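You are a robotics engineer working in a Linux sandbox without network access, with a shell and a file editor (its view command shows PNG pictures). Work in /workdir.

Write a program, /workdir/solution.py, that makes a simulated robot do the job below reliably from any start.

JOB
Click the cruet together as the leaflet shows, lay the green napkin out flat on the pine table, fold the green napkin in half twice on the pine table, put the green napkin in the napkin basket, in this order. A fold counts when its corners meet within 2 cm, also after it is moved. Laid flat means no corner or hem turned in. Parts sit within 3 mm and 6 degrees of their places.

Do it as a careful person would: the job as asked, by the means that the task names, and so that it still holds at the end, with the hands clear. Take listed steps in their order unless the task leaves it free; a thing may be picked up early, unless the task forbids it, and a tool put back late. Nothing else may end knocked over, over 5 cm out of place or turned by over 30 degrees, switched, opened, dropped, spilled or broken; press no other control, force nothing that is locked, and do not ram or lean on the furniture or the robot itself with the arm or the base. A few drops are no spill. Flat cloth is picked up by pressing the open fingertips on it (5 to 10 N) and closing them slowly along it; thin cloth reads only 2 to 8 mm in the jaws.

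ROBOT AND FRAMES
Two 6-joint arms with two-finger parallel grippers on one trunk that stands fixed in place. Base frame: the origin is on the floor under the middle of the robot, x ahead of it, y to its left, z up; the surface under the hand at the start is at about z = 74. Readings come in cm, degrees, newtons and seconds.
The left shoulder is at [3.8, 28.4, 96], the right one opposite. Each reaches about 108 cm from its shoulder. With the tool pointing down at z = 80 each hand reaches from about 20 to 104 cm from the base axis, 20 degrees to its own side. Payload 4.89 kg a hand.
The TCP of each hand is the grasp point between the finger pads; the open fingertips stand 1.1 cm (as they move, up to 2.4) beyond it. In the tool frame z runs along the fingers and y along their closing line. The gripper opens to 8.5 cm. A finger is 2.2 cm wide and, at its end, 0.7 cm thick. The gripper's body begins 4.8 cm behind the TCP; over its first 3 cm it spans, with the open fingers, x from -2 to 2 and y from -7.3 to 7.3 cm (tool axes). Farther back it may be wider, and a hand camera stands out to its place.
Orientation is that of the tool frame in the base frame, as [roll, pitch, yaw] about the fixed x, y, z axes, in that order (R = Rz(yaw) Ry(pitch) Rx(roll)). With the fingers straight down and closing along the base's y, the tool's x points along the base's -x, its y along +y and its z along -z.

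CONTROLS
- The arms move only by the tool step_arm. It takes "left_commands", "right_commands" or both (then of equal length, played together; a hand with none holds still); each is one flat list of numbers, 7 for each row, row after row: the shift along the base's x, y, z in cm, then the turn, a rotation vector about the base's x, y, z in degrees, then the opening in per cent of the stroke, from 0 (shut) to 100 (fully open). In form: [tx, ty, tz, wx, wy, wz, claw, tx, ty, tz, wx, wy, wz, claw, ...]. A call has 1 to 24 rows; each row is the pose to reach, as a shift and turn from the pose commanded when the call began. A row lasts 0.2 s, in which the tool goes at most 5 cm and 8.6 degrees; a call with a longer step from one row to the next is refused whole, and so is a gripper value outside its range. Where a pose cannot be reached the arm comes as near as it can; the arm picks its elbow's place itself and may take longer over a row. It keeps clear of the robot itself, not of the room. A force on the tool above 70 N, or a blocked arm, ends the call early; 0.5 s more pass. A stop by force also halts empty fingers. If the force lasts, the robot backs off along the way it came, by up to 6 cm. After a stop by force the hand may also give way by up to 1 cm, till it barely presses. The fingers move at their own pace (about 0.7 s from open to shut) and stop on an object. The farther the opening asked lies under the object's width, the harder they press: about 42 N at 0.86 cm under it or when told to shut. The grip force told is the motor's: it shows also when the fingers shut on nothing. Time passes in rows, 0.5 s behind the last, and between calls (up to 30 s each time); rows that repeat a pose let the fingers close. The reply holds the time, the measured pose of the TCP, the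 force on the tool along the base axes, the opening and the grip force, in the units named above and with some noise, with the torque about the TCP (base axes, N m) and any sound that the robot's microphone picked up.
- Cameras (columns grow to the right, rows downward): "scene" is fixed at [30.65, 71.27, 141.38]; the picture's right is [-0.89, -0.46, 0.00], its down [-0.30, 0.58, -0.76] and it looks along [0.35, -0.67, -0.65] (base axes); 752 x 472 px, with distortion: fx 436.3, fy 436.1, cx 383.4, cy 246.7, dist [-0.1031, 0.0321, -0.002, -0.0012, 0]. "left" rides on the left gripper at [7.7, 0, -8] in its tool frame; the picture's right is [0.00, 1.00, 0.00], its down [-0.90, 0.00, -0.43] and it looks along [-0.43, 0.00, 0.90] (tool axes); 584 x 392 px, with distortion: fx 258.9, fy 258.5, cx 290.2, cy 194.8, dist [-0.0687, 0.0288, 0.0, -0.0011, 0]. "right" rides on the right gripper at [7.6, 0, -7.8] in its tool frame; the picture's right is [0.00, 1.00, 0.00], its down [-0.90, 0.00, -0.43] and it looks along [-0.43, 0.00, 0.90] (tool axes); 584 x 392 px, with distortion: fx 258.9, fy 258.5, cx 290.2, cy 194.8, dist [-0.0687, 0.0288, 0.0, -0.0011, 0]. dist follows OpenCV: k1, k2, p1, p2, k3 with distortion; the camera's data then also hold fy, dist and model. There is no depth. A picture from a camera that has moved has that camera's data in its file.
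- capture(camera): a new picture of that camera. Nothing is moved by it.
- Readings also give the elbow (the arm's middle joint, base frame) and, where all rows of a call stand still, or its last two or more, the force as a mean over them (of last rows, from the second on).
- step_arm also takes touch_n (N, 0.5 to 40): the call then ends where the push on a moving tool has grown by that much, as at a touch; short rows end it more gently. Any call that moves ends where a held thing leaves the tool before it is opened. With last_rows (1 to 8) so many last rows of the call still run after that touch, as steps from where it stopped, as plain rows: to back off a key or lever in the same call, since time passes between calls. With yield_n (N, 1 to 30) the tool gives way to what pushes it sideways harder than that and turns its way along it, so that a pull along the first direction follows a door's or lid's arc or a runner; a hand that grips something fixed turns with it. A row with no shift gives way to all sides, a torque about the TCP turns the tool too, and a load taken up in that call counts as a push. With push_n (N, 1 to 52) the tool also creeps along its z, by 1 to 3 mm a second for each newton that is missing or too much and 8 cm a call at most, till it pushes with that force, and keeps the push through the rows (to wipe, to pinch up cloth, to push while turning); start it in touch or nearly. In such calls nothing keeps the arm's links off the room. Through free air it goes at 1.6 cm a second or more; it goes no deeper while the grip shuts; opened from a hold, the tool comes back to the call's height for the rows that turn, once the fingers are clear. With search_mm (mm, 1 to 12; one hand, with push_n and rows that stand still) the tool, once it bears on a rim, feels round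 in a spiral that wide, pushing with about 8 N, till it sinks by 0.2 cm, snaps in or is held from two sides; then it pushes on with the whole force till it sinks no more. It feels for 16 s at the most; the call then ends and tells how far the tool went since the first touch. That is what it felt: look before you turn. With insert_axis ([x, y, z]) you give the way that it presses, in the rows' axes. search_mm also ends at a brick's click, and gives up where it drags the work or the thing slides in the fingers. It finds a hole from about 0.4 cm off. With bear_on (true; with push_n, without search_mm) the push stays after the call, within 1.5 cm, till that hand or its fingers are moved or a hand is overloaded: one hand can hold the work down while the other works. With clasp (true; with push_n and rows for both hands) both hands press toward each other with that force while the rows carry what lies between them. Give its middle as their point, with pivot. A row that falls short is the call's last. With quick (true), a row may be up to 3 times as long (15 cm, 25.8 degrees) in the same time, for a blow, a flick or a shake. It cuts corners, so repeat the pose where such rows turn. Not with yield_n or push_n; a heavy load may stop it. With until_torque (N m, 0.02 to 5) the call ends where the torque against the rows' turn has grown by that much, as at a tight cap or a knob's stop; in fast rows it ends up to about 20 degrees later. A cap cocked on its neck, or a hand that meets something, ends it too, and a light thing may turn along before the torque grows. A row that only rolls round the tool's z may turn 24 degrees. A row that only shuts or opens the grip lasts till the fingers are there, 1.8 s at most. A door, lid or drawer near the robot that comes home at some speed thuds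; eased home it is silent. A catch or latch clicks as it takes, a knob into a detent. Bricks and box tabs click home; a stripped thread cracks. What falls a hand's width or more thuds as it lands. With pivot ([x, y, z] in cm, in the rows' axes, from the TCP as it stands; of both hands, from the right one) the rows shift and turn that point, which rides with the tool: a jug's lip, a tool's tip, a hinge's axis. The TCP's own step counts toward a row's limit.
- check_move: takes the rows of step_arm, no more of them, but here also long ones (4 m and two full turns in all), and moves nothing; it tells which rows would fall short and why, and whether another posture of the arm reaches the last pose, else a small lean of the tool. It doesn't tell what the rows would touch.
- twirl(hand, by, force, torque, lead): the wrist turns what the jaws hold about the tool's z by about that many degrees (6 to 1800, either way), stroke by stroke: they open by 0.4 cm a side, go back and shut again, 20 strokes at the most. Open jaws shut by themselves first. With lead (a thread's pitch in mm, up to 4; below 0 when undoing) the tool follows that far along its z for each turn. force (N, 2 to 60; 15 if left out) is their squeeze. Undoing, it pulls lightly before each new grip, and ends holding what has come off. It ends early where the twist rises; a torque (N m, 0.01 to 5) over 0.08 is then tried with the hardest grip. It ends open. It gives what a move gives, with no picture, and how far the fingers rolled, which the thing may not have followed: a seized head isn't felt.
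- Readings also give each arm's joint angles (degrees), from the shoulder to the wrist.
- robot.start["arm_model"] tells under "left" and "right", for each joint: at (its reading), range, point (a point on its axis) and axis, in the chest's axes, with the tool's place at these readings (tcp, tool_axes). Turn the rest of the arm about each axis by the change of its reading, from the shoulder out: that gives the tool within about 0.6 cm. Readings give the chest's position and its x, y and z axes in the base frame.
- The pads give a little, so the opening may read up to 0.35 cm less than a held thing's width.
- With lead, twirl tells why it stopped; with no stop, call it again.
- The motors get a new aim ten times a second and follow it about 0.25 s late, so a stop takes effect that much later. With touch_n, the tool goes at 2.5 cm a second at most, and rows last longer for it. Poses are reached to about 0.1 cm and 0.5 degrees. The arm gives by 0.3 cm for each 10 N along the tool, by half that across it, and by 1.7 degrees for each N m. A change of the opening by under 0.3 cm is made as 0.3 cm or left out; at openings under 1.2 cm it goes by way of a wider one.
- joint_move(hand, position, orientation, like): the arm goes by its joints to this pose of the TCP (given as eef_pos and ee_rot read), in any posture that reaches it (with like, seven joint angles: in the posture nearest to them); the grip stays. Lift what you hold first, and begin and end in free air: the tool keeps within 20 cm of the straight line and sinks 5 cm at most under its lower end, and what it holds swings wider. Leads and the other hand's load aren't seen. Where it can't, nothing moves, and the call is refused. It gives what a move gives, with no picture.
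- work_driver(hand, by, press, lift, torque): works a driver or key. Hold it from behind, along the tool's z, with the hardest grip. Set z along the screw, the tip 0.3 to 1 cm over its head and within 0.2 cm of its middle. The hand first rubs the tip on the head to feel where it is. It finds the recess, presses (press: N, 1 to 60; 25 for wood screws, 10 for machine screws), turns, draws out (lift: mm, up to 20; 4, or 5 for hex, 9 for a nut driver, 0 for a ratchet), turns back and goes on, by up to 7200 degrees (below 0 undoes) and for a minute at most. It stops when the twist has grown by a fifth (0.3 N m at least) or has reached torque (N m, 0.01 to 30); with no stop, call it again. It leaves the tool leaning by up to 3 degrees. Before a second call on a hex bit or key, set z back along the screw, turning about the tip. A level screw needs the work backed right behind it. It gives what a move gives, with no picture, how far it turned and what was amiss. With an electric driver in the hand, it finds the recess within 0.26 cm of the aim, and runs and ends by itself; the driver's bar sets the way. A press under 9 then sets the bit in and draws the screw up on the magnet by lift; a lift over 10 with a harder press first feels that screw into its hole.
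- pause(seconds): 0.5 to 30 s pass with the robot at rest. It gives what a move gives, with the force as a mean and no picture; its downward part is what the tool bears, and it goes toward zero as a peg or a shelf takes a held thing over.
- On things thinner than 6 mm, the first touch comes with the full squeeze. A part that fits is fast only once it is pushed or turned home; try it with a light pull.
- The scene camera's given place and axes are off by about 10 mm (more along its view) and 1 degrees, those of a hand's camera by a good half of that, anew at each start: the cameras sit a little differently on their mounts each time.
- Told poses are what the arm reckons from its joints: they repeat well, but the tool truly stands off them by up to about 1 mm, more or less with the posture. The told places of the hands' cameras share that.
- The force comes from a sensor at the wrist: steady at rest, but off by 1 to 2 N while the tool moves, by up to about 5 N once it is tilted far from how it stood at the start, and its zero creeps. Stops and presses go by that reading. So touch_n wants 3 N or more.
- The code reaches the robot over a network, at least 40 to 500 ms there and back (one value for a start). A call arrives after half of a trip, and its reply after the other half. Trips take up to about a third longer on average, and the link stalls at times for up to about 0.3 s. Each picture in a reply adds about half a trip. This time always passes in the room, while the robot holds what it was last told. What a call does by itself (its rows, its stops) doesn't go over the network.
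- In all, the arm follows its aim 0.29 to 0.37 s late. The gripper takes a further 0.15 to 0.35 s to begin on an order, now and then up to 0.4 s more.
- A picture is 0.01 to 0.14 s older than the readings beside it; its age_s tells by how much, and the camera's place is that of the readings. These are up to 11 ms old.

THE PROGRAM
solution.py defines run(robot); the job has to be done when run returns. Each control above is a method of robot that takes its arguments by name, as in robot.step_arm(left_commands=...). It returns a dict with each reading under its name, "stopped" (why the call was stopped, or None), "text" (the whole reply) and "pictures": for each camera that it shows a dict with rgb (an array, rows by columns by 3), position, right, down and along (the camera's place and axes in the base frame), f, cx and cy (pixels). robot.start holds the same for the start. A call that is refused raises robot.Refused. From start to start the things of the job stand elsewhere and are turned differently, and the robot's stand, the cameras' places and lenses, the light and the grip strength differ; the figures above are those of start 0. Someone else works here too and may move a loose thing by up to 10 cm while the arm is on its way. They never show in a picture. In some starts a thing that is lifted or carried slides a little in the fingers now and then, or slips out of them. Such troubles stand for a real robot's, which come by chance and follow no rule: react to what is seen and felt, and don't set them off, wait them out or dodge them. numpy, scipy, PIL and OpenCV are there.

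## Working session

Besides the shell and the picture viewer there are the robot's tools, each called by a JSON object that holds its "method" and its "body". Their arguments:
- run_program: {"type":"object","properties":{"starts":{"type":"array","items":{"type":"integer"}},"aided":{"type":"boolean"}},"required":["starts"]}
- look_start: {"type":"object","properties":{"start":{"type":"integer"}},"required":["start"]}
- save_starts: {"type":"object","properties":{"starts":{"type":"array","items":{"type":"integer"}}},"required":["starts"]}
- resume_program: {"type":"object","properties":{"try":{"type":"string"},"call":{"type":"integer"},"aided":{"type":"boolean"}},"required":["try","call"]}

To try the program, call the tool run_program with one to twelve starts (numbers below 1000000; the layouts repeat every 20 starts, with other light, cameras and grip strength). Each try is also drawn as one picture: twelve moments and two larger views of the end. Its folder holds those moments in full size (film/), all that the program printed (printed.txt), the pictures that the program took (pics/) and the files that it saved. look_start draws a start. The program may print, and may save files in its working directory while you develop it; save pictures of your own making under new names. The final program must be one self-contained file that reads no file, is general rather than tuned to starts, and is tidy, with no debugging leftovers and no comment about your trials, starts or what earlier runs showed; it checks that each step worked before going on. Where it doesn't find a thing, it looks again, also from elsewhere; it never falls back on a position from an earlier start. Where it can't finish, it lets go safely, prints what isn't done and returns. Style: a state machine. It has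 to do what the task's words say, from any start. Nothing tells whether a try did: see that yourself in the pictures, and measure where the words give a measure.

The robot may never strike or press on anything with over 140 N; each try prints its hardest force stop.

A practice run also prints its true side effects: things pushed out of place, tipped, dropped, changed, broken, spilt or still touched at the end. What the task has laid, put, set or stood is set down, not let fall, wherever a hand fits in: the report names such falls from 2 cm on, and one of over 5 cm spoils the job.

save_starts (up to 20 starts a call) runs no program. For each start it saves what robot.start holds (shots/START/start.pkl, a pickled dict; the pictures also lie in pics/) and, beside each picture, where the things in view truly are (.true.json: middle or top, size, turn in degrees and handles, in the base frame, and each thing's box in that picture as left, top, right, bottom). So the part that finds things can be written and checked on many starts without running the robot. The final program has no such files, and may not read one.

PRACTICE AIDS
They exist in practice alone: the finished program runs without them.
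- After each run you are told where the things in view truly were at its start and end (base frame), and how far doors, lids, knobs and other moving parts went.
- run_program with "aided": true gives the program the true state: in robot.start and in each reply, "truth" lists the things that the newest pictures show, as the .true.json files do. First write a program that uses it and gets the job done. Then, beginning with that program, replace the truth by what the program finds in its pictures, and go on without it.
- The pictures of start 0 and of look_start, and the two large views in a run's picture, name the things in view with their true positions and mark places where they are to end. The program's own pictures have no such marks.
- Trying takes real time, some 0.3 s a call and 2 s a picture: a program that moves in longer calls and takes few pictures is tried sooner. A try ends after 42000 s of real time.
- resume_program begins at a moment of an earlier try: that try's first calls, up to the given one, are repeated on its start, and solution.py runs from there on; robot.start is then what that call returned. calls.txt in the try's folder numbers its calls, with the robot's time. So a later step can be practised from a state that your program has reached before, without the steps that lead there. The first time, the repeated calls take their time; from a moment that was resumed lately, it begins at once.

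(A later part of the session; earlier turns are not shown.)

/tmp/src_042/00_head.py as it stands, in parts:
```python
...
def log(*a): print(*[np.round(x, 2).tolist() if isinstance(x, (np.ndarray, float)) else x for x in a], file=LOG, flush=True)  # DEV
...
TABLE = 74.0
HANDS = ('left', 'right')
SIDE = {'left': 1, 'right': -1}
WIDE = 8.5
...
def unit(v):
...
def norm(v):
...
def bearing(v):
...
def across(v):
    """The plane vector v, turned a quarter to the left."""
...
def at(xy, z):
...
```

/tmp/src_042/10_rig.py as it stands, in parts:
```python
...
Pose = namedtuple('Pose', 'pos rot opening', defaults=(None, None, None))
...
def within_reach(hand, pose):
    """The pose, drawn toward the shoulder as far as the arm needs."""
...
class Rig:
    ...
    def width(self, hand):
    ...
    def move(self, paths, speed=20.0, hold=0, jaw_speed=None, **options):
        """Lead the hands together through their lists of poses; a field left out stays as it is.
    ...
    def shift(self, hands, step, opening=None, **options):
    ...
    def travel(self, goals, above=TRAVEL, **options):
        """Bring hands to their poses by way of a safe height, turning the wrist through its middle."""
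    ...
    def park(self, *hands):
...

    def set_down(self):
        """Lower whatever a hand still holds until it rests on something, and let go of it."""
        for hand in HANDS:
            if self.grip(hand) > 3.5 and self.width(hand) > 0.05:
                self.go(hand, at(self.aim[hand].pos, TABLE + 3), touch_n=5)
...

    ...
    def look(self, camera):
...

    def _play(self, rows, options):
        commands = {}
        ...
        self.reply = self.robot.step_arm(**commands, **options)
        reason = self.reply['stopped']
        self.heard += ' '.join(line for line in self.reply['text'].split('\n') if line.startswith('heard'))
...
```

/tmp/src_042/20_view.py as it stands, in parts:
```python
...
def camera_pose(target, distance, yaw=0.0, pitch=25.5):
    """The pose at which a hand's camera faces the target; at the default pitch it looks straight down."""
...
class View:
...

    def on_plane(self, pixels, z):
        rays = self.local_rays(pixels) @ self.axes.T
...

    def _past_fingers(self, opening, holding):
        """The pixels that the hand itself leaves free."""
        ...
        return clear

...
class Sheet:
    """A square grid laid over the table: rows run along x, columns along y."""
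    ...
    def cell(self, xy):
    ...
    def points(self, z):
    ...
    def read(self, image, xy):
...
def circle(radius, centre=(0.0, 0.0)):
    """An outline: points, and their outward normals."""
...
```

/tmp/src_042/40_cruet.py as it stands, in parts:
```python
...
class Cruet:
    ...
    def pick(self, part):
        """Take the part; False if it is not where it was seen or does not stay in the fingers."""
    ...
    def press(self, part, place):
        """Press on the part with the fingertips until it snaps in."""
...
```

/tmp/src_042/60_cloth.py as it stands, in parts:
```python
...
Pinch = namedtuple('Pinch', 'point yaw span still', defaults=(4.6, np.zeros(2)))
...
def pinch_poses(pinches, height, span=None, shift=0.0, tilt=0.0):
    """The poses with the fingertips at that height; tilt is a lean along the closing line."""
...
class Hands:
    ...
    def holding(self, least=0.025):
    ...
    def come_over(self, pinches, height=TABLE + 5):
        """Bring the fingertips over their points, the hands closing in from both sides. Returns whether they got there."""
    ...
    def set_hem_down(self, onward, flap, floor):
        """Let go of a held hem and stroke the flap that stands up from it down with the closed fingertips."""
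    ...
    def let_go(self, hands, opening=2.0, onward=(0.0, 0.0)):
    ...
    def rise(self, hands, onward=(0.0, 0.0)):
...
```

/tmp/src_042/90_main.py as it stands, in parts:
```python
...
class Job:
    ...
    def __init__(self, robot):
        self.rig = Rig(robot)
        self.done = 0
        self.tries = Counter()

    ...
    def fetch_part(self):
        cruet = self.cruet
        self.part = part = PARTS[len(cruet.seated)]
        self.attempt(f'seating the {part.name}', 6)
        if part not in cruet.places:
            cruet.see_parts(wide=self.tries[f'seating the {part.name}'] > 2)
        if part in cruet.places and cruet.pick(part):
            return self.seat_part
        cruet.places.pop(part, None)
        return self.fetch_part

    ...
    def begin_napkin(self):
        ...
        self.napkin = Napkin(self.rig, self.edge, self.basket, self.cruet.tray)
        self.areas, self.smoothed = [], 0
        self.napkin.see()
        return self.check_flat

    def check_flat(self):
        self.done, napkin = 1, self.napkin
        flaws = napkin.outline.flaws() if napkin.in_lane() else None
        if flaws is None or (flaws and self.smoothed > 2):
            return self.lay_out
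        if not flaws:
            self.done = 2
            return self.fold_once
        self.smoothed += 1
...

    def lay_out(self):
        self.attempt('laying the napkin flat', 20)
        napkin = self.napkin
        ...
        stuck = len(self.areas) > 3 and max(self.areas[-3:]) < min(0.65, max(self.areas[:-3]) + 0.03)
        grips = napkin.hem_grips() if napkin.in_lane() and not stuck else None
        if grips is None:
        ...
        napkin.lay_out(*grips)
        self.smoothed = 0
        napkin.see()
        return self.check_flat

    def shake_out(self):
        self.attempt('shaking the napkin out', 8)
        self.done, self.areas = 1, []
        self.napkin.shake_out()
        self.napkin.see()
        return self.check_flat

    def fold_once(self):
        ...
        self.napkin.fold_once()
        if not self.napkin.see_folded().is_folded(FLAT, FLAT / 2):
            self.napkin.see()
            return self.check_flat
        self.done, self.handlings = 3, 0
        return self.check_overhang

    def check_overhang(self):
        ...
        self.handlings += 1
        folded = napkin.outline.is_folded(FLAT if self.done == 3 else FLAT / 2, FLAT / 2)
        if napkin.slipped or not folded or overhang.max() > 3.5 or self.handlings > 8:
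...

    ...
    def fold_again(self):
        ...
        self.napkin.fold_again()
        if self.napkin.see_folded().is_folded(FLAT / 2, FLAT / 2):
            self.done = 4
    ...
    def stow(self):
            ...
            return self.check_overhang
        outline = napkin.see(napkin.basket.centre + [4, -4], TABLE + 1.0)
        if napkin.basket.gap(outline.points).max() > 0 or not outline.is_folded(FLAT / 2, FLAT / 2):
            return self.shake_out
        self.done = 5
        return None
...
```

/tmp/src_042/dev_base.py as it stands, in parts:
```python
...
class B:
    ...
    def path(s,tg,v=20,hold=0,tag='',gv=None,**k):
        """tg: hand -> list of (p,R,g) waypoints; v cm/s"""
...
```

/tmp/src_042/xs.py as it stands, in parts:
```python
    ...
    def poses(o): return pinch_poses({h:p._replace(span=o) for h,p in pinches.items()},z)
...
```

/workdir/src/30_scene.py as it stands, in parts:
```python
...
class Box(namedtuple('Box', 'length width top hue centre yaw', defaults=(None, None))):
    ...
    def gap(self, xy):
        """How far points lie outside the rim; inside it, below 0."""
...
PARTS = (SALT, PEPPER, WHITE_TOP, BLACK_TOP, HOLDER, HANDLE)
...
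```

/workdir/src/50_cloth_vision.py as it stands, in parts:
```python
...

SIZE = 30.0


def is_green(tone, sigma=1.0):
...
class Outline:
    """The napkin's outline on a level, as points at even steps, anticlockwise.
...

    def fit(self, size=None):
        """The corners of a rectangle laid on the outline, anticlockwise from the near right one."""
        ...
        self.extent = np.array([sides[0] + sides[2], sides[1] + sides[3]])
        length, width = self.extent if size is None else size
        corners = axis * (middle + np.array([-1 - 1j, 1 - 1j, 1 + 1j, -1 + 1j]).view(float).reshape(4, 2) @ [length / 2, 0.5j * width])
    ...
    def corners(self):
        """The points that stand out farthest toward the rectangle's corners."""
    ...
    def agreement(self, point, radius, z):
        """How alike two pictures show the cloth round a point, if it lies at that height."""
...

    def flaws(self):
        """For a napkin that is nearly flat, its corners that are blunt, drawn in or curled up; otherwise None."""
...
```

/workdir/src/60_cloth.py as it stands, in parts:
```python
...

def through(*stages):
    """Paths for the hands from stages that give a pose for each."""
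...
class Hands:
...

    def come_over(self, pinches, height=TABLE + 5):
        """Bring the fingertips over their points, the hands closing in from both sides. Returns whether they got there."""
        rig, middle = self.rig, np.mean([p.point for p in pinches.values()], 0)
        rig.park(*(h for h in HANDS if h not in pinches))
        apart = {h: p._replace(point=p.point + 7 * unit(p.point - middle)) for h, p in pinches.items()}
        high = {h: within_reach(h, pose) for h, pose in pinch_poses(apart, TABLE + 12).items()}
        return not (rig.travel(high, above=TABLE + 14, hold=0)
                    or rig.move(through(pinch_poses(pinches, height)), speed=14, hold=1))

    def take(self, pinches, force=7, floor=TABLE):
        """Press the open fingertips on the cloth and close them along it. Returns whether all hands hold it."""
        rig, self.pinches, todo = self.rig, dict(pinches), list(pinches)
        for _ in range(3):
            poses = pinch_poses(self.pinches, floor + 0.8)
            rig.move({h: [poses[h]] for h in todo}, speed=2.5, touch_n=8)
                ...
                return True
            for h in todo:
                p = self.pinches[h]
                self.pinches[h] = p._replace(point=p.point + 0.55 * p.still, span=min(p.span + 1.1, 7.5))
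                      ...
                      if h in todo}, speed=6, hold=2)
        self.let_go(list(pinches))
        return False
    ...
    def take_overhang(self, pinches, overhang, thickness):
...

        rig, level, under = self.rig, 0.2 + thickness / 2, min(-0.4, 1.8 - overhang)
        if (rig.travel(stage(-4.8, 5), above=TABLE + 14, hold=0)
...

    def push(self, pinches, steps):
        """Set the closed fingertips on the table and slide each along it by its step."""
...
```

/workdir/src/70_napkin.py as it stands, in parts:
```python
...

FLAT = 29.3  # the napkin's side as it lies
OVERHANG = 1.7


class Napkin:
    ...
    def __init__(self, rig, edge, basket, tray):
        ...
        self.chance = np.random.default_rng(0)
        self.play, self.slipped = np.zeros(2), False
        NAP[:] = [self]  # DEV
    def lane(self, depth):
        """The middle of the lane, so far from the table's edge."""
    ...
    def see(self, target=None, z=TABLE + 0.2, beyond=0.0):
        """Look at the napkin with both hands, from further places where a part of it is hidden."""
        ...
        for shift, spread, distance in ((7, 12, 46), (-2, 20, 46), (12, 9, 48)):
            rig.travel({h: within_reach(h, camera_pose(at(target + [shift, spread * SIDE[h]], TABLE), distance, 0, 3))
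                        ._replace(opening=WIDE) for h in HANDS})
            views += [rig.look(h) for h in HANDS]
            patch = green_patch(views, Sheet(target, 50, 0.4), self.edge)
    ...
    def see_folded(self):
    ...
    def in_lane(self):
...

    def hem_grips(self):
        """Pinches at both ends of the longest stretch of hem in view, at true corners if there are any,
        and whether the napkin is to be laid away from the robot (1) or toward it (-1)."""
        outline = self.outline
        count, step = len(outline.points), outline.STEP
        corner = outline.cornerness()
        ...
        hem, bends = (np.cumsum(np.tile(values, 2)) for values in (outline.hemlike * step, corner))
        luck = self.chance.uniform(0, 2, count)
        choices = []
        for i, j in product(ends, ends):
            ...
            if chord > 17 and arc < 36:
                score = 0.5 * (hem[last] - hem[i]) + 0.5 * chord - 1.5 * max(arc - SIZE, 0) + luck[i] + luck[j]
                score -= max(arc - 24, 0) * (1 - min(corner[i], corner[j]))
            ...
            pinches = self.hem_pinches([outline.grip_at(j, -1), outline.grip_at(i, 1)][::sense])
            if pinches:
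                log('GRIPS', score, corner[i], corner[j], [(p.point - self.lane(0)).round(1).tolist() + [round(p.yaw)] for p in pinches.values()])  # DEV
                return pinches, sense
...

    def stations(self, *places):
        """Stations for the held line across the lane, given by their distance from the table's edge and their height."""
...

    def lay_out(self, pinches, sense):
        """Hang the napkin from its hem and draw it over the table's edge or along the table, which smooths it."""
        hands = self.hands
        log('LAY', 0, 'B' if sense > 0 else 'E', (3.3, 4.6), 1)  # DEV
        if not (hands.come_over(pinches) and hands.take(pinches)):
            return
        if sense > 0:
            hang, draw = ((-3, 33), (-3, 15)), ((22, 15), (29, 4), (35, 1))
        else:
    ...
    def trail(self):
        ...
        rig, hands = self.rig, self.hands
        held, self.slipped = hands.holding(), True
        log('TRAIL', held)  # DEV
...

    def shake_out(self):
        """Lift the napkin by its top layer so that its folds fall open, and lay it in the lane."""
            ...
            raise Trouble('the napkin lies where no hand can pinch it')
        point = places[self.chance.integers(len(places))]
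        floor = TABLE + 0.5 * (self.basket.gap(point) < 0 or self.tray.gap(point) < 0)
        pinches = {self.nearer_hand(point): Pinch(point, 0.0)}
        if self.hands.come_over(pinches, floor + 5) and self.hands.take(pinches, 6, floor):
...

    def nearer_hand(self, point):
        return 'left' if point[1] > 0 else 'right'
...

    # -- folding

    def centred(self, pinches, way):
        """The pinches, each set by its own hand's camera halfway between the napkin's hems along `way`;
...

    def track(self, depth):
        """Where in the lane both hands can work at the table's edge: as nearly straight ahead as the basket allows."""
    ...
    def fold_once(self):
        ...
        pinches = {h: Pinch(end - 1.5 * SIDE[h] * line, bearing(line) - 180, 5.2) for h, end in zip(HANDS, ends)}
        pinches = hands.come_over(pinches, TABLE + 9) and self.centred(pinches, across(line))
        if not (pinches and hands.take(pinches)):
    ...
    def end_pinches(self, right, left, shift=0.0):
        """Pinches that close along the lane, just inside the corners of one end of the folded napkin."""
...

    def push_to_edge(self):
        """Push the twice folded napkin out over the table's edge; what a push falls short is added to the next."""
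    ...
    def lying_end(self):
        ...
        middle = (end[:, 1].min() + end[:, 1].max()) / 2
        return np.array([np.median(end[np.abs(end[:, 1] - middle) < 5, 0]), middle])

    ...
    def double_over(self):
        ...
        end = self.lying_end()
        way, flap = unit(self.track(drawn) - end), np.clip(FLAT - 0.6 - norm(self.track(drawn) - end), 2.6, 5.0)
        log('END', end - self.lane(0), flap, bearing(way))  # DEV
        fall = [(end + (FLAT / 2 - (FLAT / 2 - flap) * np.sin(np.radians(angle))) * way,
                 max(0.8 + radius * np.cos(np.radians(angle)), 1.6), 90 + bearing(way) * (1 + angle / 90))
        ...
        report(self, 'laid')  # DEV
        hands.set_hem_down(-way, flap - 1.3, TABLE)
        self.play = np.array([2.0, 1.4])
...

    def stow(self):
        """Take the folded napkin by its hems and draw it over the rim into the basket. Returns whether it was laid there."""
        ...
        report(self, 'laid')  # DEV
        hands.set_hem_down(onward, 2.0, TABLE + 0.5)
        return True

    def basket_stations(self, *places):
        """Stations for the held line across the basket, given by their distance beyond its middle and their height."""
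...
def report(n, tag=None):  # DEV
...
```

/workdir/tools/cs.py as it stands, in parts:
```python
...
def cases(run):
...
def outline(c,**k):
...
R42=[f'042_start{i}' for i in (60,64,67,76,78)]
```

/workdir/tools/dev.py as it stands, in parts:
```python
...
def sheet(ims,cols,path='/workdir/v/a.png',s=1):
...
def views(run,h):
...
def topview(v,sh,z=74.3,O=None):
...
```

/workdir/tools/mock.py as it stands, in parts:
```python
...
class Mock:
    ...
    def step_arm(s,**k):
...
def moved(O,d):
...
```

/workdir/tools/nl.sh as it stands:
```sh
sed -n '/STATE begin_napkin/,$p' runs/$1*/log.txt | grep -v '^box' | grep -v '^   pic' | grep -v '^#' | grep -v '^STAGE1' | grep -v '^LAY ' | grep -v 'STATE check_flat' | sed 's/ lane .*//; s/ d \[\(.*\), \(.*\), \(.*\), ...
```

```bash
cd /workdir && tools/nl.sh 042_start78 | sed -n '89,140p' | cut -c1-130; cat > /tmp/a.py <<'E'
exec(open('/workdir/tools/cs.py').read())
ims=[]
for c in cases('042_start78')[-5:]+cases('042_start67')[-2:]+cases('042_start60')[-1:]:
    o=outline(c); sh=Sheet(o.points.mean(0),16 if c['state']=='fold_once' else 10.66,.1 if c['state']=='fold_once' else .0666)
    im=np.ascontiguousarray(topview(o.views[1],sh,74.5+.5*(c['state']=='stow'),o)[::-1,::-1])
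    for p in sh.cell(c['c'][:,:2]): cv2.circle(im,(int(p[1]),int(p[0])),3,(255,0,0),-1)
    ims.append(im[::-1,::-1])
sheet(ims,4)
E
python3 /tmp/a.py
```

```text
STATE fold_once 803.2 439
SIGHT left -14.85 16.0 30.85 0.58 [22.92 10.82]
SIGHT right -14.75 14.1 28.85 -0.32 [22.18 -15.22]
PINCH {'left': 0.2 'right': 0.2} [44.6 43.1] 
NAP gathered [[32.1 -18.7 0.1] [9.6 -16.1 0.1] [10.5 13.1 0.2] [35.9 10.8 0.1]] top 2.3 open 0.83 d 22.6..38.4
NAP laid [[29.0 -5.8 0.1] [28.0 -7.4 0.1] [-1.5 -8.2 0.6] [-0.7 -8.1 0.3]] top 2.1 open 0.49 d 0.9..30.6
NAP released [[28.7 -6.2 0.1] [27.7 -7.8 0.1] [-1.5 -8.1 0.5] [-0.7 -8.0 0.3]] top 1.8 open 0.51 d 0.8..30.3
NAP seen [[28.7 -6.2 0.1] [27.7 -7.8 0.1] [-1.5 -8.1 0.5] [-0.7 -8.0 0.3]] top 1.8 open 0.51 d 0.8..30.3
FOLDED? [29.68 14.48] [30.01 14.91] 0.96
STATE check_overhang 846.4 460
OVERHANG [1.53 1.64]
FOLDED? [29.68 14.48] [30.01 14.91] 0.96
STATE fold_again 846.4 460
NAP under [[28.7 -6.2 0.1] [27.7 -7.8 0.1] [-1.5 -8.1 0.5] [-0.7 -8.0 0.3]] top 1.8 open 0.51 d 0.8..30.3
NAP raised [[28.7 -6.2 0.1] [27.7 -7.8 0.1] [-0.8 -8.1 2.1] [-0.3 -8.0 1.4]] top 2.1 open 0.51 d 0.9..29.6
PINCH {'left': 0.2 'right': 0.17} [43.8 43.5] 
NAP gathered [[28.7 -6.2 0.1] [27.6 -7.8 0.1] [-1.0 -8.1 2.4] [-0.6 -7.8 0.5]] top 2.5 open 0.5 d 1.9..29.8
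NAP top [[-2.5 -2.4 -1.6] [-1.4 -7.1 -1.0] [14.3 -7.4 14.2] [13.9 6.0 3.1]] top 14.2 open 0.31 d 4.9..23.6
END [-1.25 0.92] 2.6 -2.34
NAP laid [[-2.5 -2.4 -1.8] [-1.4 -7.1 -1.0] [-0.1 -6.3 2.9] [8.7 5.6 2.0]] top 3.6 open 0.27 d 4.2..16.5
NAP released [[-2.7 -2.4 -1.6] [-1.5 -7.1 -0.9] [-1.1 -6.3 0.3] [8.8 5.7 2.1]] top 3.6 open 0.27 d 1.5..16.7
NAP seen [[-2.7 -2.4 -1.6] [-1.5 -7.1 -0.9] [-1.1 -6.3 0.2] [8.7 5.7 2.0]] top 3.6 open 0.27 d 1.4..16.6
FOLDED? [14.62 14.42] [15.3 15.22] 0.92
STATE check_overhang 889.8 486
OVERHANG [1.91 1.26]
FOLDED? [14.62 14.42] [15.3 15.22] 0.92
STATE push_to_edge 889.8 486
NAP pushed [[-2.7 -2.4 -1.8] [-1.5 -7.1 -1.1] [-1.3 -6.3 0.2] [8.6 5.6 2.1]] top 3.7 open 0.26 d 1.5..16.5
NAP seen [[-2.7 -2.4 -1.8] [-1.5 -7.1 -1.1] [-1.3 -6.3 0.2] [8.7 5.6 2.1]] top 3.6 open 0.26 d 1.5..16.6
STATE check_overhang 903.6 494
OVERHANG [2.04 1.11]
FOLDED? [14.49 14.39] [15.1 15.2] 0.92
STATE push_to_edge 903.6 494
NAP pushed [[-3.3 -1.5 -2.2] [-2.2 -6.3 -1.7] [-2.3 -5.5 0.1] [8.4 5.7 2.1]] top 3.6 open 0.26 d 2.0..16.5
NAP seen [[-3.3 -1.5 -2.2] [-2.2 -6.3 -1.7] [-2.3 -5.5 0.1] [8.4 5.7 2.1]] top 3.6 open 0.27 d 2.0..16.5
STATE check_overhang 918.2 502
OVERHANG [2.26 1.98]
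FOLDED? [14.23 14.38] [14.98 15.26] 0.91
STATE stow 918.2 502
NAP under [[-3.3 -1.5 -2.0] [-1.0 -6.3 -1.9] [-2.3 -5.5 0.2] [8.5 5.6 2.0]] top 3.5 open 0.26 d 2.6..15.7
NAP raised [[-3.4 -1.3 2.0] [0.1 -5.6 0.1] [-1.2 -5.5 3.2] [8.5 5.6 2.2]] top 4.1 open 0.25 d 3.4..14.8
PINCH {'left': 0.36 'right': 0.23} [44.1 43.9] 
NAP gathered [[-2.8 -1.4 5.0] [0.3 -5.5 0.9] [-1.7 -5.7 3.9] [7.2 5.7 2.3]] top 5.0 open 0.22 d 3.6..14.6
NAP top [[14.0 -2.5 17.1] [12.4 -6.7 12.2] [12.5 -6.9 15.7] [14.5 4.1 4.8]] top 17.1 open 0.08 d 3.5..15.6
LEFT BEHIND 0.0
NAP over [[9.3 30.8 26.3] [8.0 26.7 21.3] [8.1 26.6 24.8] [10.3 37.5 13.9]] top 26.3 open 0.08 d 3.5..15.6
NAP laid [[22.0 30.5 5.5] [18.8 26.4 1.5] [19.8 26.2 4.7] [12.9 37.9 1.3]] top 5.6 open 0.22 d 3.4..14.0
NAP released [[24.5 30.2 0.6] [21.5 26.1 2.5] [23.0 26.1 0.6] [13.0 38.0 1.3]] top 3.4 open 0.26 d 2.4..15.6
NAP seen [[24.5 30.2 0.6] [21.7 25.9 2.2] [23.0 26.1 0.6] [13.0 38.0 1.3]] top 3.4 open 0.26 d 2.1..15.6
FOLDED? [14.46 14.48] [15.74 14.79] 0.91
```

View /workdir/v/a.png

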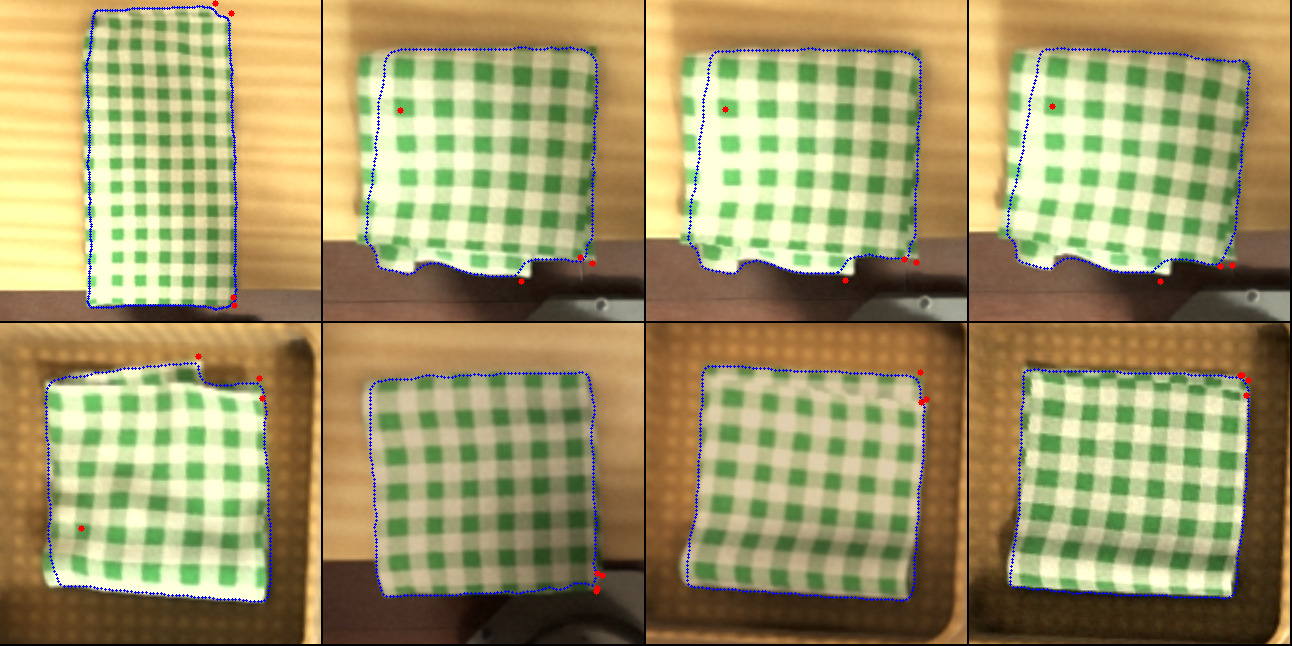

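```bash
cd /workdir && python3 - <<'E'
p='src/50_cloth_vision.py'; s=open(p).read()
old=s[s.index("    def flaws(self):"):]
new='''    def level(self):
        """The height at which the cloth lies in the middle of the outline."""
        return max(TABLE + np.arange(-0.3, 3.6, 0.1), key=lambda z: self.agreement(self.fit().mean(0), 4.5, z))

    def faults(self):
        """For each corner of the fitted rectangle: by how much it is blunt, and how far the side before it strays."""
        ideal, blunt, astray = self.fit(), [], []
        for k in range(4):
            side = ideal[k - 1] - ideal[k]
            along, inward = ((self.points - ideal[k]) @ np.array([unit(side), unit(ideal[k - 3] - ideal[k])]).T).T
            legs = [np.median(np.r_[b[(np.abs(a - 5) < 2) & (np.abs(b) < 3)], 0]) for a, b in ((along, inward), (inward, along))]
            blunt.append(((along + inward).min() - sum(legs)) / np.sqrt(2))
            astray.append(np.abs(inward[(along > 2) & (along < norm(side) - 2) & (inward < 6)]).max(initial=0))
        return np.array(blunt), np.array(astray)

    def flaws(self):
        """For a napkin that is nearly flat, the places where a corner or hem is turned in or curled up; otherwise None."""
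        points = self.corners()
        sides = np.linalg.norm(points - np.roll(points, 1, axis=0), axis=1)
        log('FLAT?', round(self.area / 900, 3), self.extent, 'sides', sides)  # DEV
        if self.area < 0.91 * SIZE ** 2 or self.extent.min() < SIZE - 1.7 or sides.min() < SIZE - 7:
            return None
        (blunt, astray), level = self.faults(), self.level()
        lying = np.array([self.agreement(point + 1.3 * unit(points.mean(0) - point), 1.3, level + 0.05) for point in points])
        log('LYING', lying, level, 'blunt', blunt, 'astray', astray)  # DEV
        middles = (points + np.roll(points, 1, axis=0)) / 2
        return [*points[(blunt > 0.95) | (lying < 0.8)], *middles[(astray > 0.85) | (sides < SIZE - 2.9)]]

    def is_folded(self, length, width, height):
        """Whether it lies as a neat rectangle of that size, no higher than that."""
        (blunt, astray), level = self.faults(), self.level() - TABLE
        misfit = self.extent - [length, width]
        log('FOLDED?', self.extent, 'blunt', blunt, 'astray', astray, 'level', level)  # DEV
        return np.abs(misfit).max() < 0.9 and blunt.max() < 1.1 and astray.max() < 0.9 and level < height
'''
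s=s.replace(old,new); open(p,'w').write(s)
E
cat > /tmp/a.py <<'E'
exec(open('/workdir/tools/cs.py').read())
for run in R42+[os.path.basename(d) for d in sorted(glob.glob('/workdir/runs/023_*'))]:
    last=None
    for c in cases(run):
        t=c['c']; d=sorted(norm(p-q) for p,q in combinations(t,2))
        if c['state'] in('fold_once','fold_again','push_to_edge','stow') and run[:3]=='042':
            o=outline(c); b,a=o.faults()
            print(run[:3]+run[9:],c['ns'][0],c['state'],'gap',round(d[1] if c['state']=='fold_once' else d[5],1),'top',c['top'],'ext',o.extent,'blunt',b,'astray',a,'level',round(o.level()-74,1))
        elif c['open']>=0.95:
            if last is not None and np.abs(last-t).max()<0.15: continue
            last=t; o=outline(c); f=o.flaws()
            if f==[]: print('   flat:',run,c['ns'][0],c['open'],c['top'],np.sort(np.linalg.norm(t-np.roll(t,1,0),axis=1))[:2],round(t[:,2].max()-74,1))
            elif c['open']>=.98 and min(d)>28: print('   REJ:',run,c['ns'][0],c['open'],c['top'],round(min(d),1),o.faults())
E
python3 /tmp/a.py
```

```text
   flat: 042_start60 295 1.0 0.6 [28.73 29.2 ] 0.1
04260 316 fold_once gap 0.9 top 1.7 ext [29.22 14.37] blunt [0.32 0.58 0.07 0.5 ] astray [0.15 0.14 0.12 0.26] level 0.1
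04260 342 fold_again gap 0.7 top 1.3 ext [14.87 14.66] blunt [0.31 0.26 0.38 0.44] astray [0.15 0.14 0.15 0.22] level 0.3
04260 350 push_to_edge gap 0.7 top 1.4 ext [14.63 14.7 ] blunt [0.15 0.52 0.37 0.32] astray [0.11 0.07 0.12 0.26] level 0.3
04260 358 push_to_edge gap 0.7 top 1.3 ext [14.27 14.81] blunt [0.27 0.48 0.35 0.35] astray [0.19 0.14 0.15 0.21] level 0.4
04260 387 stow gap 1.4 top 2.1 ext [14.72 15.04] blunt [0.52 0.5  0.19 0.01] astray [0.12 0.24 0.18 0.14] level 0.8
   flat: 042_start64 331 0.99 0.9 [28.4 28.6] 0.1
04264 364 fold_once gap 12.0 top 2.9 ext [27.41 15.78] blunt [ 1.68  0.64 -0.34  0.02] astray [1.85 1.69 1.68 1.48] level 0.2
04264 367 fold_once gap 12.0 top 2.9 ext [26.01 16.23] blunt [ 0.84  0.62 -0.27 -0.55] astray [0.72 1.31 1.62 1.5 ] level 0.1
   flat: 042_start67 280 0.99 0.7 [28.32 29.1 ] 0.4
04267 300 fold_once gap 1.4 top 0.5 ext [29.07 14.33] blunt [0.54 0.56 0.44 0.03] astray [0.37 0.34 0.14 0.19] level -0.1
04267 326 fold_again gap 1.3 top 1.6 ext [14.81 14.66] blunt [ 0.47  0.23  0.27 -0.  ] astray [0.2  0.2  0.09 0.1 ] level 0.2
04267 334 push_to_edge gap 1.2 top 1.8 ext [14.6  14.62] blunt [0.52 0.27 0.39 0.11] astray [0.31 0.26 0.16 0.12] level 0.1
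04267 342 push_to_edge gap 1.2 top 1.8 ext [14.45 14.64] blunt [0.42 0.32 0.49 0.39] astray [0.16 0.26 0.15 0.13] level 0.2
04267 371 stow gap 2.0 top 2.3 ext [14.88 14.79] blunt [0.34 0.61 0.19 0.03] astray [0.08 0.15 0.09 0.3 ] level 0.8
04278 298 fold_once gap 0.5 top 0.7 ext [29.13 14.61] blunt [0.9  0.31 0.49 0.31] astray [0.4  0.13 0.16 0.28] level 0.3
04278 324 fold_again gap 1.1 top 1.5 ext [14.63 14.97] blunt [0.38 0.4  0.46 0.2 ] astray [0.12 0.1  0.11 0.23] level 0.5
04278 332 push_to_edge gap 1.1 top 1.9 ext [14.47 15.01] blunt [0.59 0.6  0.49 0.01] astray [0.16 0.11 0.21 0.2 ] level 0.5
   flat: 042_start78 438 1.0 0.9 [28.98 29.04] 0.3
04278 459 fold_once gap 1.9 top 1.8 ext [29.64 14.49] blunt [ 0.3   0.96  0.7  -0.13] astray [0.36 0.44 0.22 0.33] level 0.3
04278 485 fold_again gap 16.6 top 3.6 ext [14.62 14.41] blunt [1.04 0.43 0.75 0.43] astray [0.74 0.15 0.19 0.61] level 0.9
04278 493 push_to_edge gap 16.6 top 3.6 ext [14.52 14.38] blunt [1.   0.44 0.7  0.36] astray [0.99 0.15 0.18 0.64] level 0.9
04278 501 push_to_edge gap 16.5 top 3.6 ext [14.29 14.42] blunt [1.12 0.28 0.76 0.3 ] astray [0.87 0.23 0.18 0.68] level 1.0
04278 530 stow gap 15.6 top 3.4 ext [14.56 14.63] blunt [0.01 1.1  0.78 0.83] astray [0.49 0.26 0.8  0.22] level 1.6
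   flat: 023_start40 151 0.99 1.0 [28.2 28.5] 0.1
   flat: 023_start40 160 0.99 1.1 [28.58 28.9 ] 0.1
   flat: 023_start43 109 0.99 0.6 [28.61 28.83] 0.3
   REJ: 023_start45 139 0.99 2.0 29.0 (array([0.2 , 0.24, 0.25, 0.58]), array([0.38, 0.29, 0.64, 0.29]))
   flat: 023_start47 121 1.0 1.0 [28.83 29.23] 0.7
   REJ: 023_start47 155 0.98 1.7 28.6 (array([0.37, 0.42, 0.28, 0.39]), array([0.36, 0.3 , 0.2 , 1.8 ]))
   flat: 023_start49 133 0.95 1.6 [27.84 28.31] 0.1
   flat: 023_start49 147 0.98 0.8 [28.66 28.83] 0.1
   flat: 023_start49 244 0.97 1.1 [27.86 28.7 ] 0.1
   flat: 023_start54 112 0.98 1.0 [28.3  28.43] 0.2
   flat: 023_start54 121 0.99 0.8 [28.62 29.13] 0.1
   flat: 023_start58 138 0.99 0.6 [29.2 29.2] 0.1
```

```bash
cd /workdir && for d in runs/013_* runs/042_*; do echo -n "$(basename $d): "; awk '/STATE seat_part/{f=1} /STATE check_part/{f=0} f&&/touch_n/{print; f=0}' $d/log.txt | sed 's/.*r \[[^,]*, [^,]*, \([^]]*\)\].* w\([0-9.]*\) g\([0-9.]*\).*/\1(\3)/' | tr '\n' ' '; echo; done; grep -h -i -E 'slip|slid|moved|someone' runs/042*/printed.txt runs/042*/*.json 2>/dev/null | head; ls runs/042_start64
```

```text
013_start0: 80.15(42.3) 80.21(41.5) 82.06(42.0) 82.77(41.3) 79.93(41.5) 87.33(41.2) 
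013_start23: 80.99(32.8) 80.19(32.7) 82.03(32.8) 82.05(33.0) 79.94(32.9) 87.35(32.7) 
042_start60: 80.98(36.7) 80.14(36.4) 82.1(36.9) 82.04(36.7) 80.67(37.0) 87.39(36.4) 
042_start61: 80.17(30.3) 80.19(30.4) 81.99(30.5) 82.7(31.7) 80.01(31.5) 
042_start62: 80.95(40.9) 80.11(40.3) 82.75(41.1) 82.05(40.9) 80.78(40.4) 
042_start64: 81.31(36.7) 81.0(36.5) 82.77(36.7) 82.7(36.9) 79.98(36.5) 87.28(36.6) 
042_start67: 81.25(37.8) 80.13(37.5) 81.99(37.8) 82.71(37.6) 80.88(37.9) 87.33(37.8) 
042_start68: 81.01(31.2) 80.2(31.2) 82.02(30.3) 82.05(30.3) 79.97(30.2) 
042_start69: 80.15(31.7) 80.11(32.1) 82.02(31.5) 82.06(31.2) 80.73(31.3) 
042_start70: 
042_start74: 80.15(41.7) 80.17(42.2) 82.02(42.3) 82.06(42.4) 79.97(42.0) 
042_start76: 80.1(35.3) 80.18(34.6) 82.12(34.4) 82.08(34.7) 80.01(34.8) 87.38(35.0) 
042_start78: 80.18(44.1) 80.1(43.4) 82.04(43.0) 82.0(43.9) 80.74(43.6) 87.39(43.5) 
042_start79: 80.9(39.7) 80.18(39.5) 82.8(40.1) 82.71(39.6) 80.88(39.2) 
cal.pkl
calls.txt
film
film.png
log.txt
pics
printed.txt
solution.py
```

```bash
cd /workdir && python3 - <<'E'
def edit(p,*pairs):
    s=open(p).read()
    for a,b in pairs:
        if isinstance(a,tuple):
            i=s.index(a[0]); j=s.index(a[1],i) if a[1] else len(s); s=s[:i]+b+s[j:]
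        else:
            assert s.count(a)==1,(p,a,s.count(a)); s=s.replace(a,b)
    open(p,'w').write(s)
open('tools/ed.py','w').write('''def edit(p,*pairs):
    p='/workdir/src/'+p; s=open(p).read()
    for a,b in pairs:
        if isinstance(a,tuple):
            i=s.index(a[0]); j=s.index(a[1],i) if a[1] else len(s); s=s[:i]+b+s[j:]
        else:
            assert s.count(a)==1,(p,a,s.count(a)); s=s.replace(a,b)
    open(p,'w').write(s)
''')
edit('src/10_rig.py',
(("    def _play(self, rows, options):","        reason = self.reply['stopped']"),'''    def _commands(self, rows):
        commands = {}
        for hand in rows[0]:
            flat, base = [], self.aim[hand]
            for pos, rot, opening in (row[hand] for row in rows):
                turn = Rotation.from_matrix(rot @ base.rot.T).as_rotvec(degrees=True)
                flat += [*(pos - base.pos), *turn, np.clip(100 * opening / WIDE, 0, 100)]
            commands[hand + '_commands'] = [float(x) for x in flat]
        return commands

    def _play(self, rows, options):
        self.reply = self.robot.step_arm(**self._commands(rows), **options)
'''),
("    def set_down(self):",'''    def arms_clash(self, *stages):
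        """Whether an arm would meet the other one or the trunk on its way through these poses."""
        text = self.robot.check_move(**self._commands(stages))['text']
        log('CHECK', text[:200])  # DEV
        return 'would meet' in text

    def separate(self):
        for hand in HANDS:
            self.shift(hand, np.array([0.0, 10 * SIDE[hand], 3]))

    def set_down(self):'''))
edit('src/20_view.py',(("    def on_plane(","    def _past_fingers"),""))
edit('src/50_cloth_vision.py',("self.area < 0.91 * SIZE ** 2","self.area < 0.927 * SIZE ** 2"),
("np.abs(misfit).max() < 0.9 and blunt.max() < 1.1 and astray.max() < 0.9","np.abs(misfit).max() < 0.8 and blunt.max() < 0.95 and astray.max() < 0.65"),
("def is_folded(self, length, width, height):","def is_folded(self, length, floor=TABLE):"),
("as a neat rectangle of that size, no higher than that.","low on that floor as a neat rectangle of that length and half the napkin's width."),
("self.level() - TABLE\n","self.level() - floor\n"),("[length, width]\n","[length, FLAT / 2]\n"),("level < height","level < 0.95"),
("SIZE = 30.0\n","SIZE = 30.0\nFLAT = 29.3  # the napkin's side as it lies\n"),
("    def fit(self, size=None):","    def fit(self):"),("self.extent if size is None else size","self.extent"))
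edit('src/60_cloth.py',
(("    def come_over(self","            poses = pinch_poses(self.pinches, floor + 0.8)"),'''    def come_over(self, pinches, height=TABLE + 5):
        """Bring the fingertips over their points, the hands closing in from both sides. Returns whether they got there."""
        rig = self.rig
        rig.park(*(h for h in HANDS if h not in pinches))
        return not (rig.travel(approach_poses(pinches), above=TABLE + 14, hold=0)
                    or rig.move(through(pinch_poses(pinches, height)), speed=14, hold=1))

    def take(self, pinches, force=7, floor=TABLE, aim_anew=None):
        """Press the open fingertips on the cloth and close them along it. Returns whether all hands hold it.
        A hand that has missed tries again with a wider span, where aim_anew tells it to."""
        rig, self.pinches, todo = self.rig, dict(pinches), list(pinches)
        for _ in range(3):
'''),
(("            for h in todo:\n                p = self.pinches[h]","        self.let_go(list(pinches))"),'''            wider = {h: p._replace(point=p.point + 0.55 * p.still, span=min(p.span + 1.1, 7.5))
                     for h, p in self.pinches.items() if h in todo}
            raised = pinch_poses({**self.pinches, **wider}, floor + (9 if aim_anew else 3))
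            rig.move({h: [Pose(opening=p.span), raised[h]] for h, p in wider.items()}, speed=6, hold=2)
            wider = aim_anew(wider) if aim_anew else wider
            if not wider:
                break
            self.pinches.update(wider)
'''),
("def through(*stages):",'''def approach_poses(pinches):
    middle = np.mean([p.point for p in pinches.values()], 0)
    apart = {h: p._replace(point=p.point + 7 * unit(p.point - middle)) for h, p in pinches.items()}
    return {h: within_reach(h, pose) for h, pose in pinch_poses(apart, TABLE + 12).items()}


def through(*stages):'''),
("min(-0.4, 1.8 - overhang)","min(-0.3, 1.7 - overhang)"),
("    def push(self, pinches, steps):",'''    def press(self, pinches, floor):
        """Press four layers flat with the closed fingertips."""
        if self.come_over(pinches, floor + 3):
            self.rig.move(through(pinch_poses(pinches, floor + 0.45)), speed=2.5, hold=2, touch_n=12)
            report(self, 'pressing')  # DEV
            self.rise(HANDS)

    def push(self, pinches, steps):'''))
edit('src/70_napkin.py',
("FLAT = 29.3  # the napkin's side as it lies\n",""),
("OVERHANG = 1.7\n","OVERHANG = 1.7\nFLAP = 3.2  # how far beyond the fingertips a held hem comes to lie\n"),
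("self.play, self.slipped = np.zeros(2), False","self.play, self.slipped, self.shunned = np.zeros(2), False, []"),
('''            rig.travel({h: within_reach(h, camera_pose(at(target + [shift, spread * SIDE[h]], TABLE), distance, 0, 3))
                        ._replace(opening=WIDE) for h in HANDS})
''','''            poses = {h: within_reach(h, camera_pose(at(target + [shift, spread * SIDE[h]], TABLE), distance, 0, 3))
                     ._replace(opening=WIDE) for h in HANDS}
            if rig.travel(poses):
                rig.separate()
                rig.travel(poses)
'''),
(("    def hem_grips(self):","        outline = self.outline"),'''    def hem_grips(self, flaws):
        """Pinches at both ends of the longest stretch of hem in view, at true corners if there are any and away
        from the flaws, and whether the napkin is to be laid away from the robot (1) or toward it (-1)."""
'''),
("        luck = self.chance.uniform(0, 2, count)\n","""        liking = self.chance.uniform(0, 2, count)
        for flaw in flaws:
            liking -= 8 * (np.linalg.norm(outline.points - flaw, axis=1) < 8)
"""),
("luck[i] + luck[j]","liking[i] + liking[j]"),
("[:300]:","[:600]:"),
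("            if pinches:\n","            if pinches and self.worth_trying(pinches):\n"),
("    def stations(self, *places):",'''    def worth_trying(self, pinches):
        """Whether the arms get there, and no such pinches have been tried since the napkin last moved."""
        points = np.array([p.point for p in pinches.values()])
        if any(np.abs(points - tried).max() < 3 for tried in self.shunned):
            return False
        self.shunned.append(points)
        return not self.rig.arms_clash(approach_poses(pinches), pinch_poses(pinches, TABLE))

    def stations(self, *places):'''),
("        log('LAY', 0, 'B' if sense > 0 else 'E', (3.3, 4.6), 1)  # DEV\n",""),
("            return\n        if sense > 0:","            return\n        self.shunned = []\n        if sense > 0:"),
("        held, self.slipped = hands.holding(), True","        held, self.slipped, self.shunned = hands.holding(), True, []"),
(("    def shake_out(self):","        outline = self.outline\n        places"),'''    def shake_out(self, corner):
        """Lift the napkin by its top layer near a corner so that its folds fall open, and lay it in the lane."""
'''),
("        point = places[self.chance.integers(len(places))]\n","        point = places[cKDTree(places).query(outline.corners()[corner])[1]]\n"),
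("        pinches = {self.nearer_hand(point): Pinch(point, 0.0)}","        pinches = {'left' if point[1] > 0 else 'right': Pinch(point, 0.0)}"),
(("    def nearer_hand(","    # -- folding"),""),
(("    def centred(self","    def track("),'''    def centred(self, pinches, line):
        """The pinches, each set on the napkin's middle line by its own hand's camera; None if the napkin has gone from there."""
        way, along, better = across(line), np.arange(-20, 20, 0.05), {}
        for h, p in pinches.items():
            outline = Outline([self.rig.look(h)], p.point, self.edge)
            starts = p.point - SIDE[h] * np.arange(0.5, 3.6, 0.25)[:, None] * line
            covered = outline.sheet.read(outline.mask, starts[:, None] + along[:, None] * way) > 0.5
            near, far = np.median(along[covered.argmax(1)]), np.median(along[::-1][covered[:, ::-1].argmax(1)])
            log('SIGHT', h, near, far, far - near, (near + far) / 2, p.point + (near + far) / 2 * way - self.lane(0))  # DEV
            if not FLAT - 2.5 < far - near < FLAT + 0.9 or abs(near + far) > 6:
                return None
            better[h] = p._replace(point=p.point + (near + far) / 2 * way)
        return better

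'''),
("self.centred(pinches, across(line))","self.centred(pinches, line)"),
("hands.take(pinches)):\n            return\n        report(self, 'gathered')","hands.take(pinches, aim_anew=lambda missed: self.centred(missed, line))):\n            return\n        report(self, 'gathered')"),
("    def push_to_edge(self):",'''    def press_crease(self, far, floor):
        """Pressing the second crease flat evens out the two halves. It lies at the napkin's far or near side."""
        corners = self.outline.fit()
        right, left = corners[[1, 2] if far else [0, 3]]
        self.hands.press(self.end_pinches(right, left, -0.8 if far else 0.8), floor)

    def push_to_edge(self):'''),
("        return np.array([np.median(end[np.abs(end[:, 1] - middle) < 5, 0]), middle])","        return np.array([np.median(end[np.abs(end[:, 1] - middle) < 5, 0]), middle - 0.3])"),
("        way, flap = unit(self.track(drawn) - end), np.clip(FLAT - 0.6 - norm(self.track(drawn) - end), 2.6, 5.0)\n","        way = unit(self.track(drawn) - end)\n"),
("log('END', end - self.lane(0), flap, bearing(way))","log('END', end - self.lane(0), bearing(way))"),
("(FLAT / 2 - flap)","(FLAT / 2 - FLAP)"),("hands.set_hem_down(-way, flap - 1.3, TABLE)","hands.set_hem_down(-way, 1.4, TABLE)"),
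)
edit('src/90_main.py',
("        self.done = 0\n","        self.done, self.handlings = 0, 0\n"),
('''        if part in cruet.places and cruet.pick(part):
            return self.seat_part
''','''        if part not in cruet.places:
            return self.check_part
        if cruet.pick(part):
            return self.seat_part
'''),
("        cruet.places.pop(part, None)\n","        del cruet.places[part]\n"),
("        self.part = part = PARTS[len(cruet.seated)]\n","        self.part, self.snapped = PARTS[len(cruet.seated)], False\n        part = self.part\n"),
("        self.areas, self.smoothed = [], 0\n","        self.areas = []\n"),
(("    def check_flat(self):","    def lay_out"),'''    def check_flat(self):
        napkin = self.napkin
        self.flaws = napkin.outline.flaws() if napkin.in_lane() else None
        flat = self.flaws is not None and not self.flaws
        self.done = 2 if flat else 1
        return self.fold_once if flat else self.lay_out

'''),
("'laying the napkin flat', 20","'laying the napkin flat', 36"),
("napkin.hem_grips() if","napkin.hem_grips(self.flaws or ()) if"),
("        self.smoothed = 0\n",""),
('''        self.done, self.areas = 1, []
        self.napkin.shake_out()
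''','''        self.napkin.shake_out(0 if self.done > 2 else self.tries['shaking the napkin out'] % 4)
        self.done, self.areas = 1, []
'''),
("'shaking the napkin out', 8","'shaking the napkin out', 12"),
(("        if not self.napkin.see_folded().is_folded(FLAT, FLAT / 2):","        self.done, self.handlings = 3, 0"),'''        outline = self.napkin.see_folded()
        if outline.area > 0.6 * SIZE ** 2:
            self.napkin.see()
            return self.check_flat
'''),
("is_folded(FLAT if self.done == 3 else FLAT / 2, FLAT / 2)","is_folded(FLAT if self.done == 3 else FLAT / 2)"),
(("        if self.napkin.see_folded().is_folded(FLAT / 2, FLAT / 2):","    def stow(self):"),'''        if self.napkin.see_folded().area > 0.33 * SIZE ** 2:
            return self.check_overhang
        self.done = 4
        return self.press_crease

    def press_crease(self):
        self.napkin.press_crease(True, TABLE)
        self.napkin.see_folded()
        return self.check_overhang

'''),
(("        outline = napkin.see(napkin.basket.centre","        self.done = 5"),'''        if napkin.lies_in_basket():
            napkin.press_crease(False, BASKET_FLOOR)
        return self.check_basket

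    def check_basket(self):
        if not (self.napkin.lies_in_basket() and self.napkin.outline.is_folded(FLAT / 2, BASKET_FLOOR)):
            return self.shake_out
'''),
)
edit('src/70_napkin.py',("hands.set_hem_down(onward, 2.0, TABLE + 0.5)","hands.set_hem_down(onward, 2.0, BASKET_FLOOR)"),
("    def basket_stations(",'''    def lies_in_basket(self):
        outline = self.see(self.basket.centre + [4, -4], BASKET_FLOOR + 0.5)
        return self.basket.gap(outline.points).max() < 0

    def basket_stations('''),
("FLAP = 3.2","BASKET_FLOOR = TABLE + 0.5\nFLAP = 3.2"))
E
sed -n '/def fold_once/,/^STEPS/p' src/90_main.py; cat tools/build.py; cat tools/mock3.py | head -60
```

```text
    def fold_once(self):
        self.attempt('folding the napkin', 8)
        self.napkin.fold_once()
        outline = self.napkin.see_folded()
        if outline.area > 0.6 * SIZE ** 2:
            self.napkin.see()
            return self.check_flat
        self.done, self.handlings = 3, 0
        return self.check_overhang

    def check_overhang(self):
        """All layers of the folded napkin can be taken only where they stand out over the table's edge."""
        napkin = self.napkin
        overhang = napkin.overhang()
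        log('OVERHANG', overhang)  # DEV
        self.handlings += 1
        folded = napkin.outline.is_folded(FLAT if self.done == 3 else FLAT / 2)
        if napkin.slipped or not folded or overhang.max() > 3.5 or self.handlings > 8:
            return self.shake_out
        if self.done == 3:
            return self.fold_again if overhang.min() > 1.0 else self.shake_out
        return self.stow if overhang.min() > 1.6 else self.push_to_edge

    def push_to_edge(self):
        self.attempt('pushing the napkin to the edge', 16)
        self.napkin.push_to_edge()
        return self.check_overhang

    def fold_again(self):
        self.attempt('folding the napkin again', 8)
        self.napkin.fold_again()
        if self.napkin.see_folded().area > 0.33 * SIZE ** 2:
            return self.check_overhang
        self.done = 4
        return self.press_crease

    def press_crease(self):
        self.napkin.press_crease(True, TABLE)
        self.napkin.see_folded()
        return self.check_overhang

    def stow(self):
        self.attempt('putting the napkin in the basket', 6)
        napkin = self.napkin
        if not napkin.stow():
            napkin.see_folded()
            return self.check_overhang
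        if napkin.lies_in_basket():
            napkin.press_crease(False, BASKET_FLOOR)
        return self.check_basket

    def check_basket(self):
        if not (self.napkin.lies_in_basket() and self.napkin.outline.is_folded(FLAT / 2, BASKET_FLOOR)):
            return self.shake_out
        self.done = 5
        return None


STEPS = ('click the cruet together', 'lay the napkin flat', 'fold it once', 'fold it again', 'put it in the basket')
import sys,glob,re
# build.py [final | experiment files...]
mods=sorted(glob.glob('/workdir/src/[0-9][0-9]_*.py'))
s=''.join(open(m).read() for m in mods)
if sys.argv[1:]==['final']:
    s=''.join(l for l in s.splitlines(True) if not l.rstrip().endswith('# DEV'))
    s=re.sub(r'\n{4,}','\n\n\n',s); s=re.sub(r'\n\n\n(    def |TABLE)',r'\n\n\1',s).rstrip()+'\n'
else:
    for x in sys.argv[1:]: s+='\n'+open('/workdir/src/'+x+'.py').read()
open('/workdir/solution.py','w').write(s)
compile(s,'solution.py','exec'); print(len(s.splitlines()),'lines')
exec(open('/workdir/tools/mock.py').read().split("if __name__")[0])
for j,(edge,by) in enumerate(((51.5,17.5),(31.5,22.5),(46.5,32),(51.5,27.5),(36.5,16.3),(36.5,32.5),(46.5,37.5))):
    m=Mock(); LOG=open('log.txt','w'); r=Rig(m); o=np.array([edge,by-32]); N=Napkin(r,edge,BASKET._replace(centre=o+[15,32],yaw=2),TRAY._replace(centre=o+[16,-35],yaw=7))
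    r.look=lambda h:None; N.centred=lambda p,*a:p; find_box=lambda *a:None; N.lying_end=lambda:N.track(0.2)+[0,1]; N.lies_at_edge=lambda:False; N.see_folded=lambda:up()
    def up(): r.travel({h:within_reach(h,camera_pose(at(N.lane(23)+[0,12*SIDE[h]],74),42,0,10))._replace(opening=WIDE) for h in HANDS})
    up(); N.outline=shape(N.lane(21),29.3,29.3,4); [(N.smooth(k),up()) for k in range(4)]; t=m.o['time']; N.fold_once(); up(); N.outline=shape(N.track(13)-[0,1.5],29.3,14.5,1); ov=N.overhang(); N.fold_again(); up()
    N.outline=shape(N.track(7.5),14.6,14.5,-4); ov2=N.overhang(); N.push_to_edge(); N.outline=shape(N.track(5.3),14.6,14.5,0); ok=N.stow(); up(); N.outline=shape(N.basket.centre,14.5,14.5,3); N.shake_out(); up(); r.park(*HANDS)
    print(edge,by,m._n,ok,ov,ov2,'rest',round(m.o['time']-t),m.worst,flush=True); LOG.flush(); os.system("grep -E -B1 'CLOSE|Error|fell' log.txt | cut -c1-170 | head -8; grep -c TRAIL log.txt")
```

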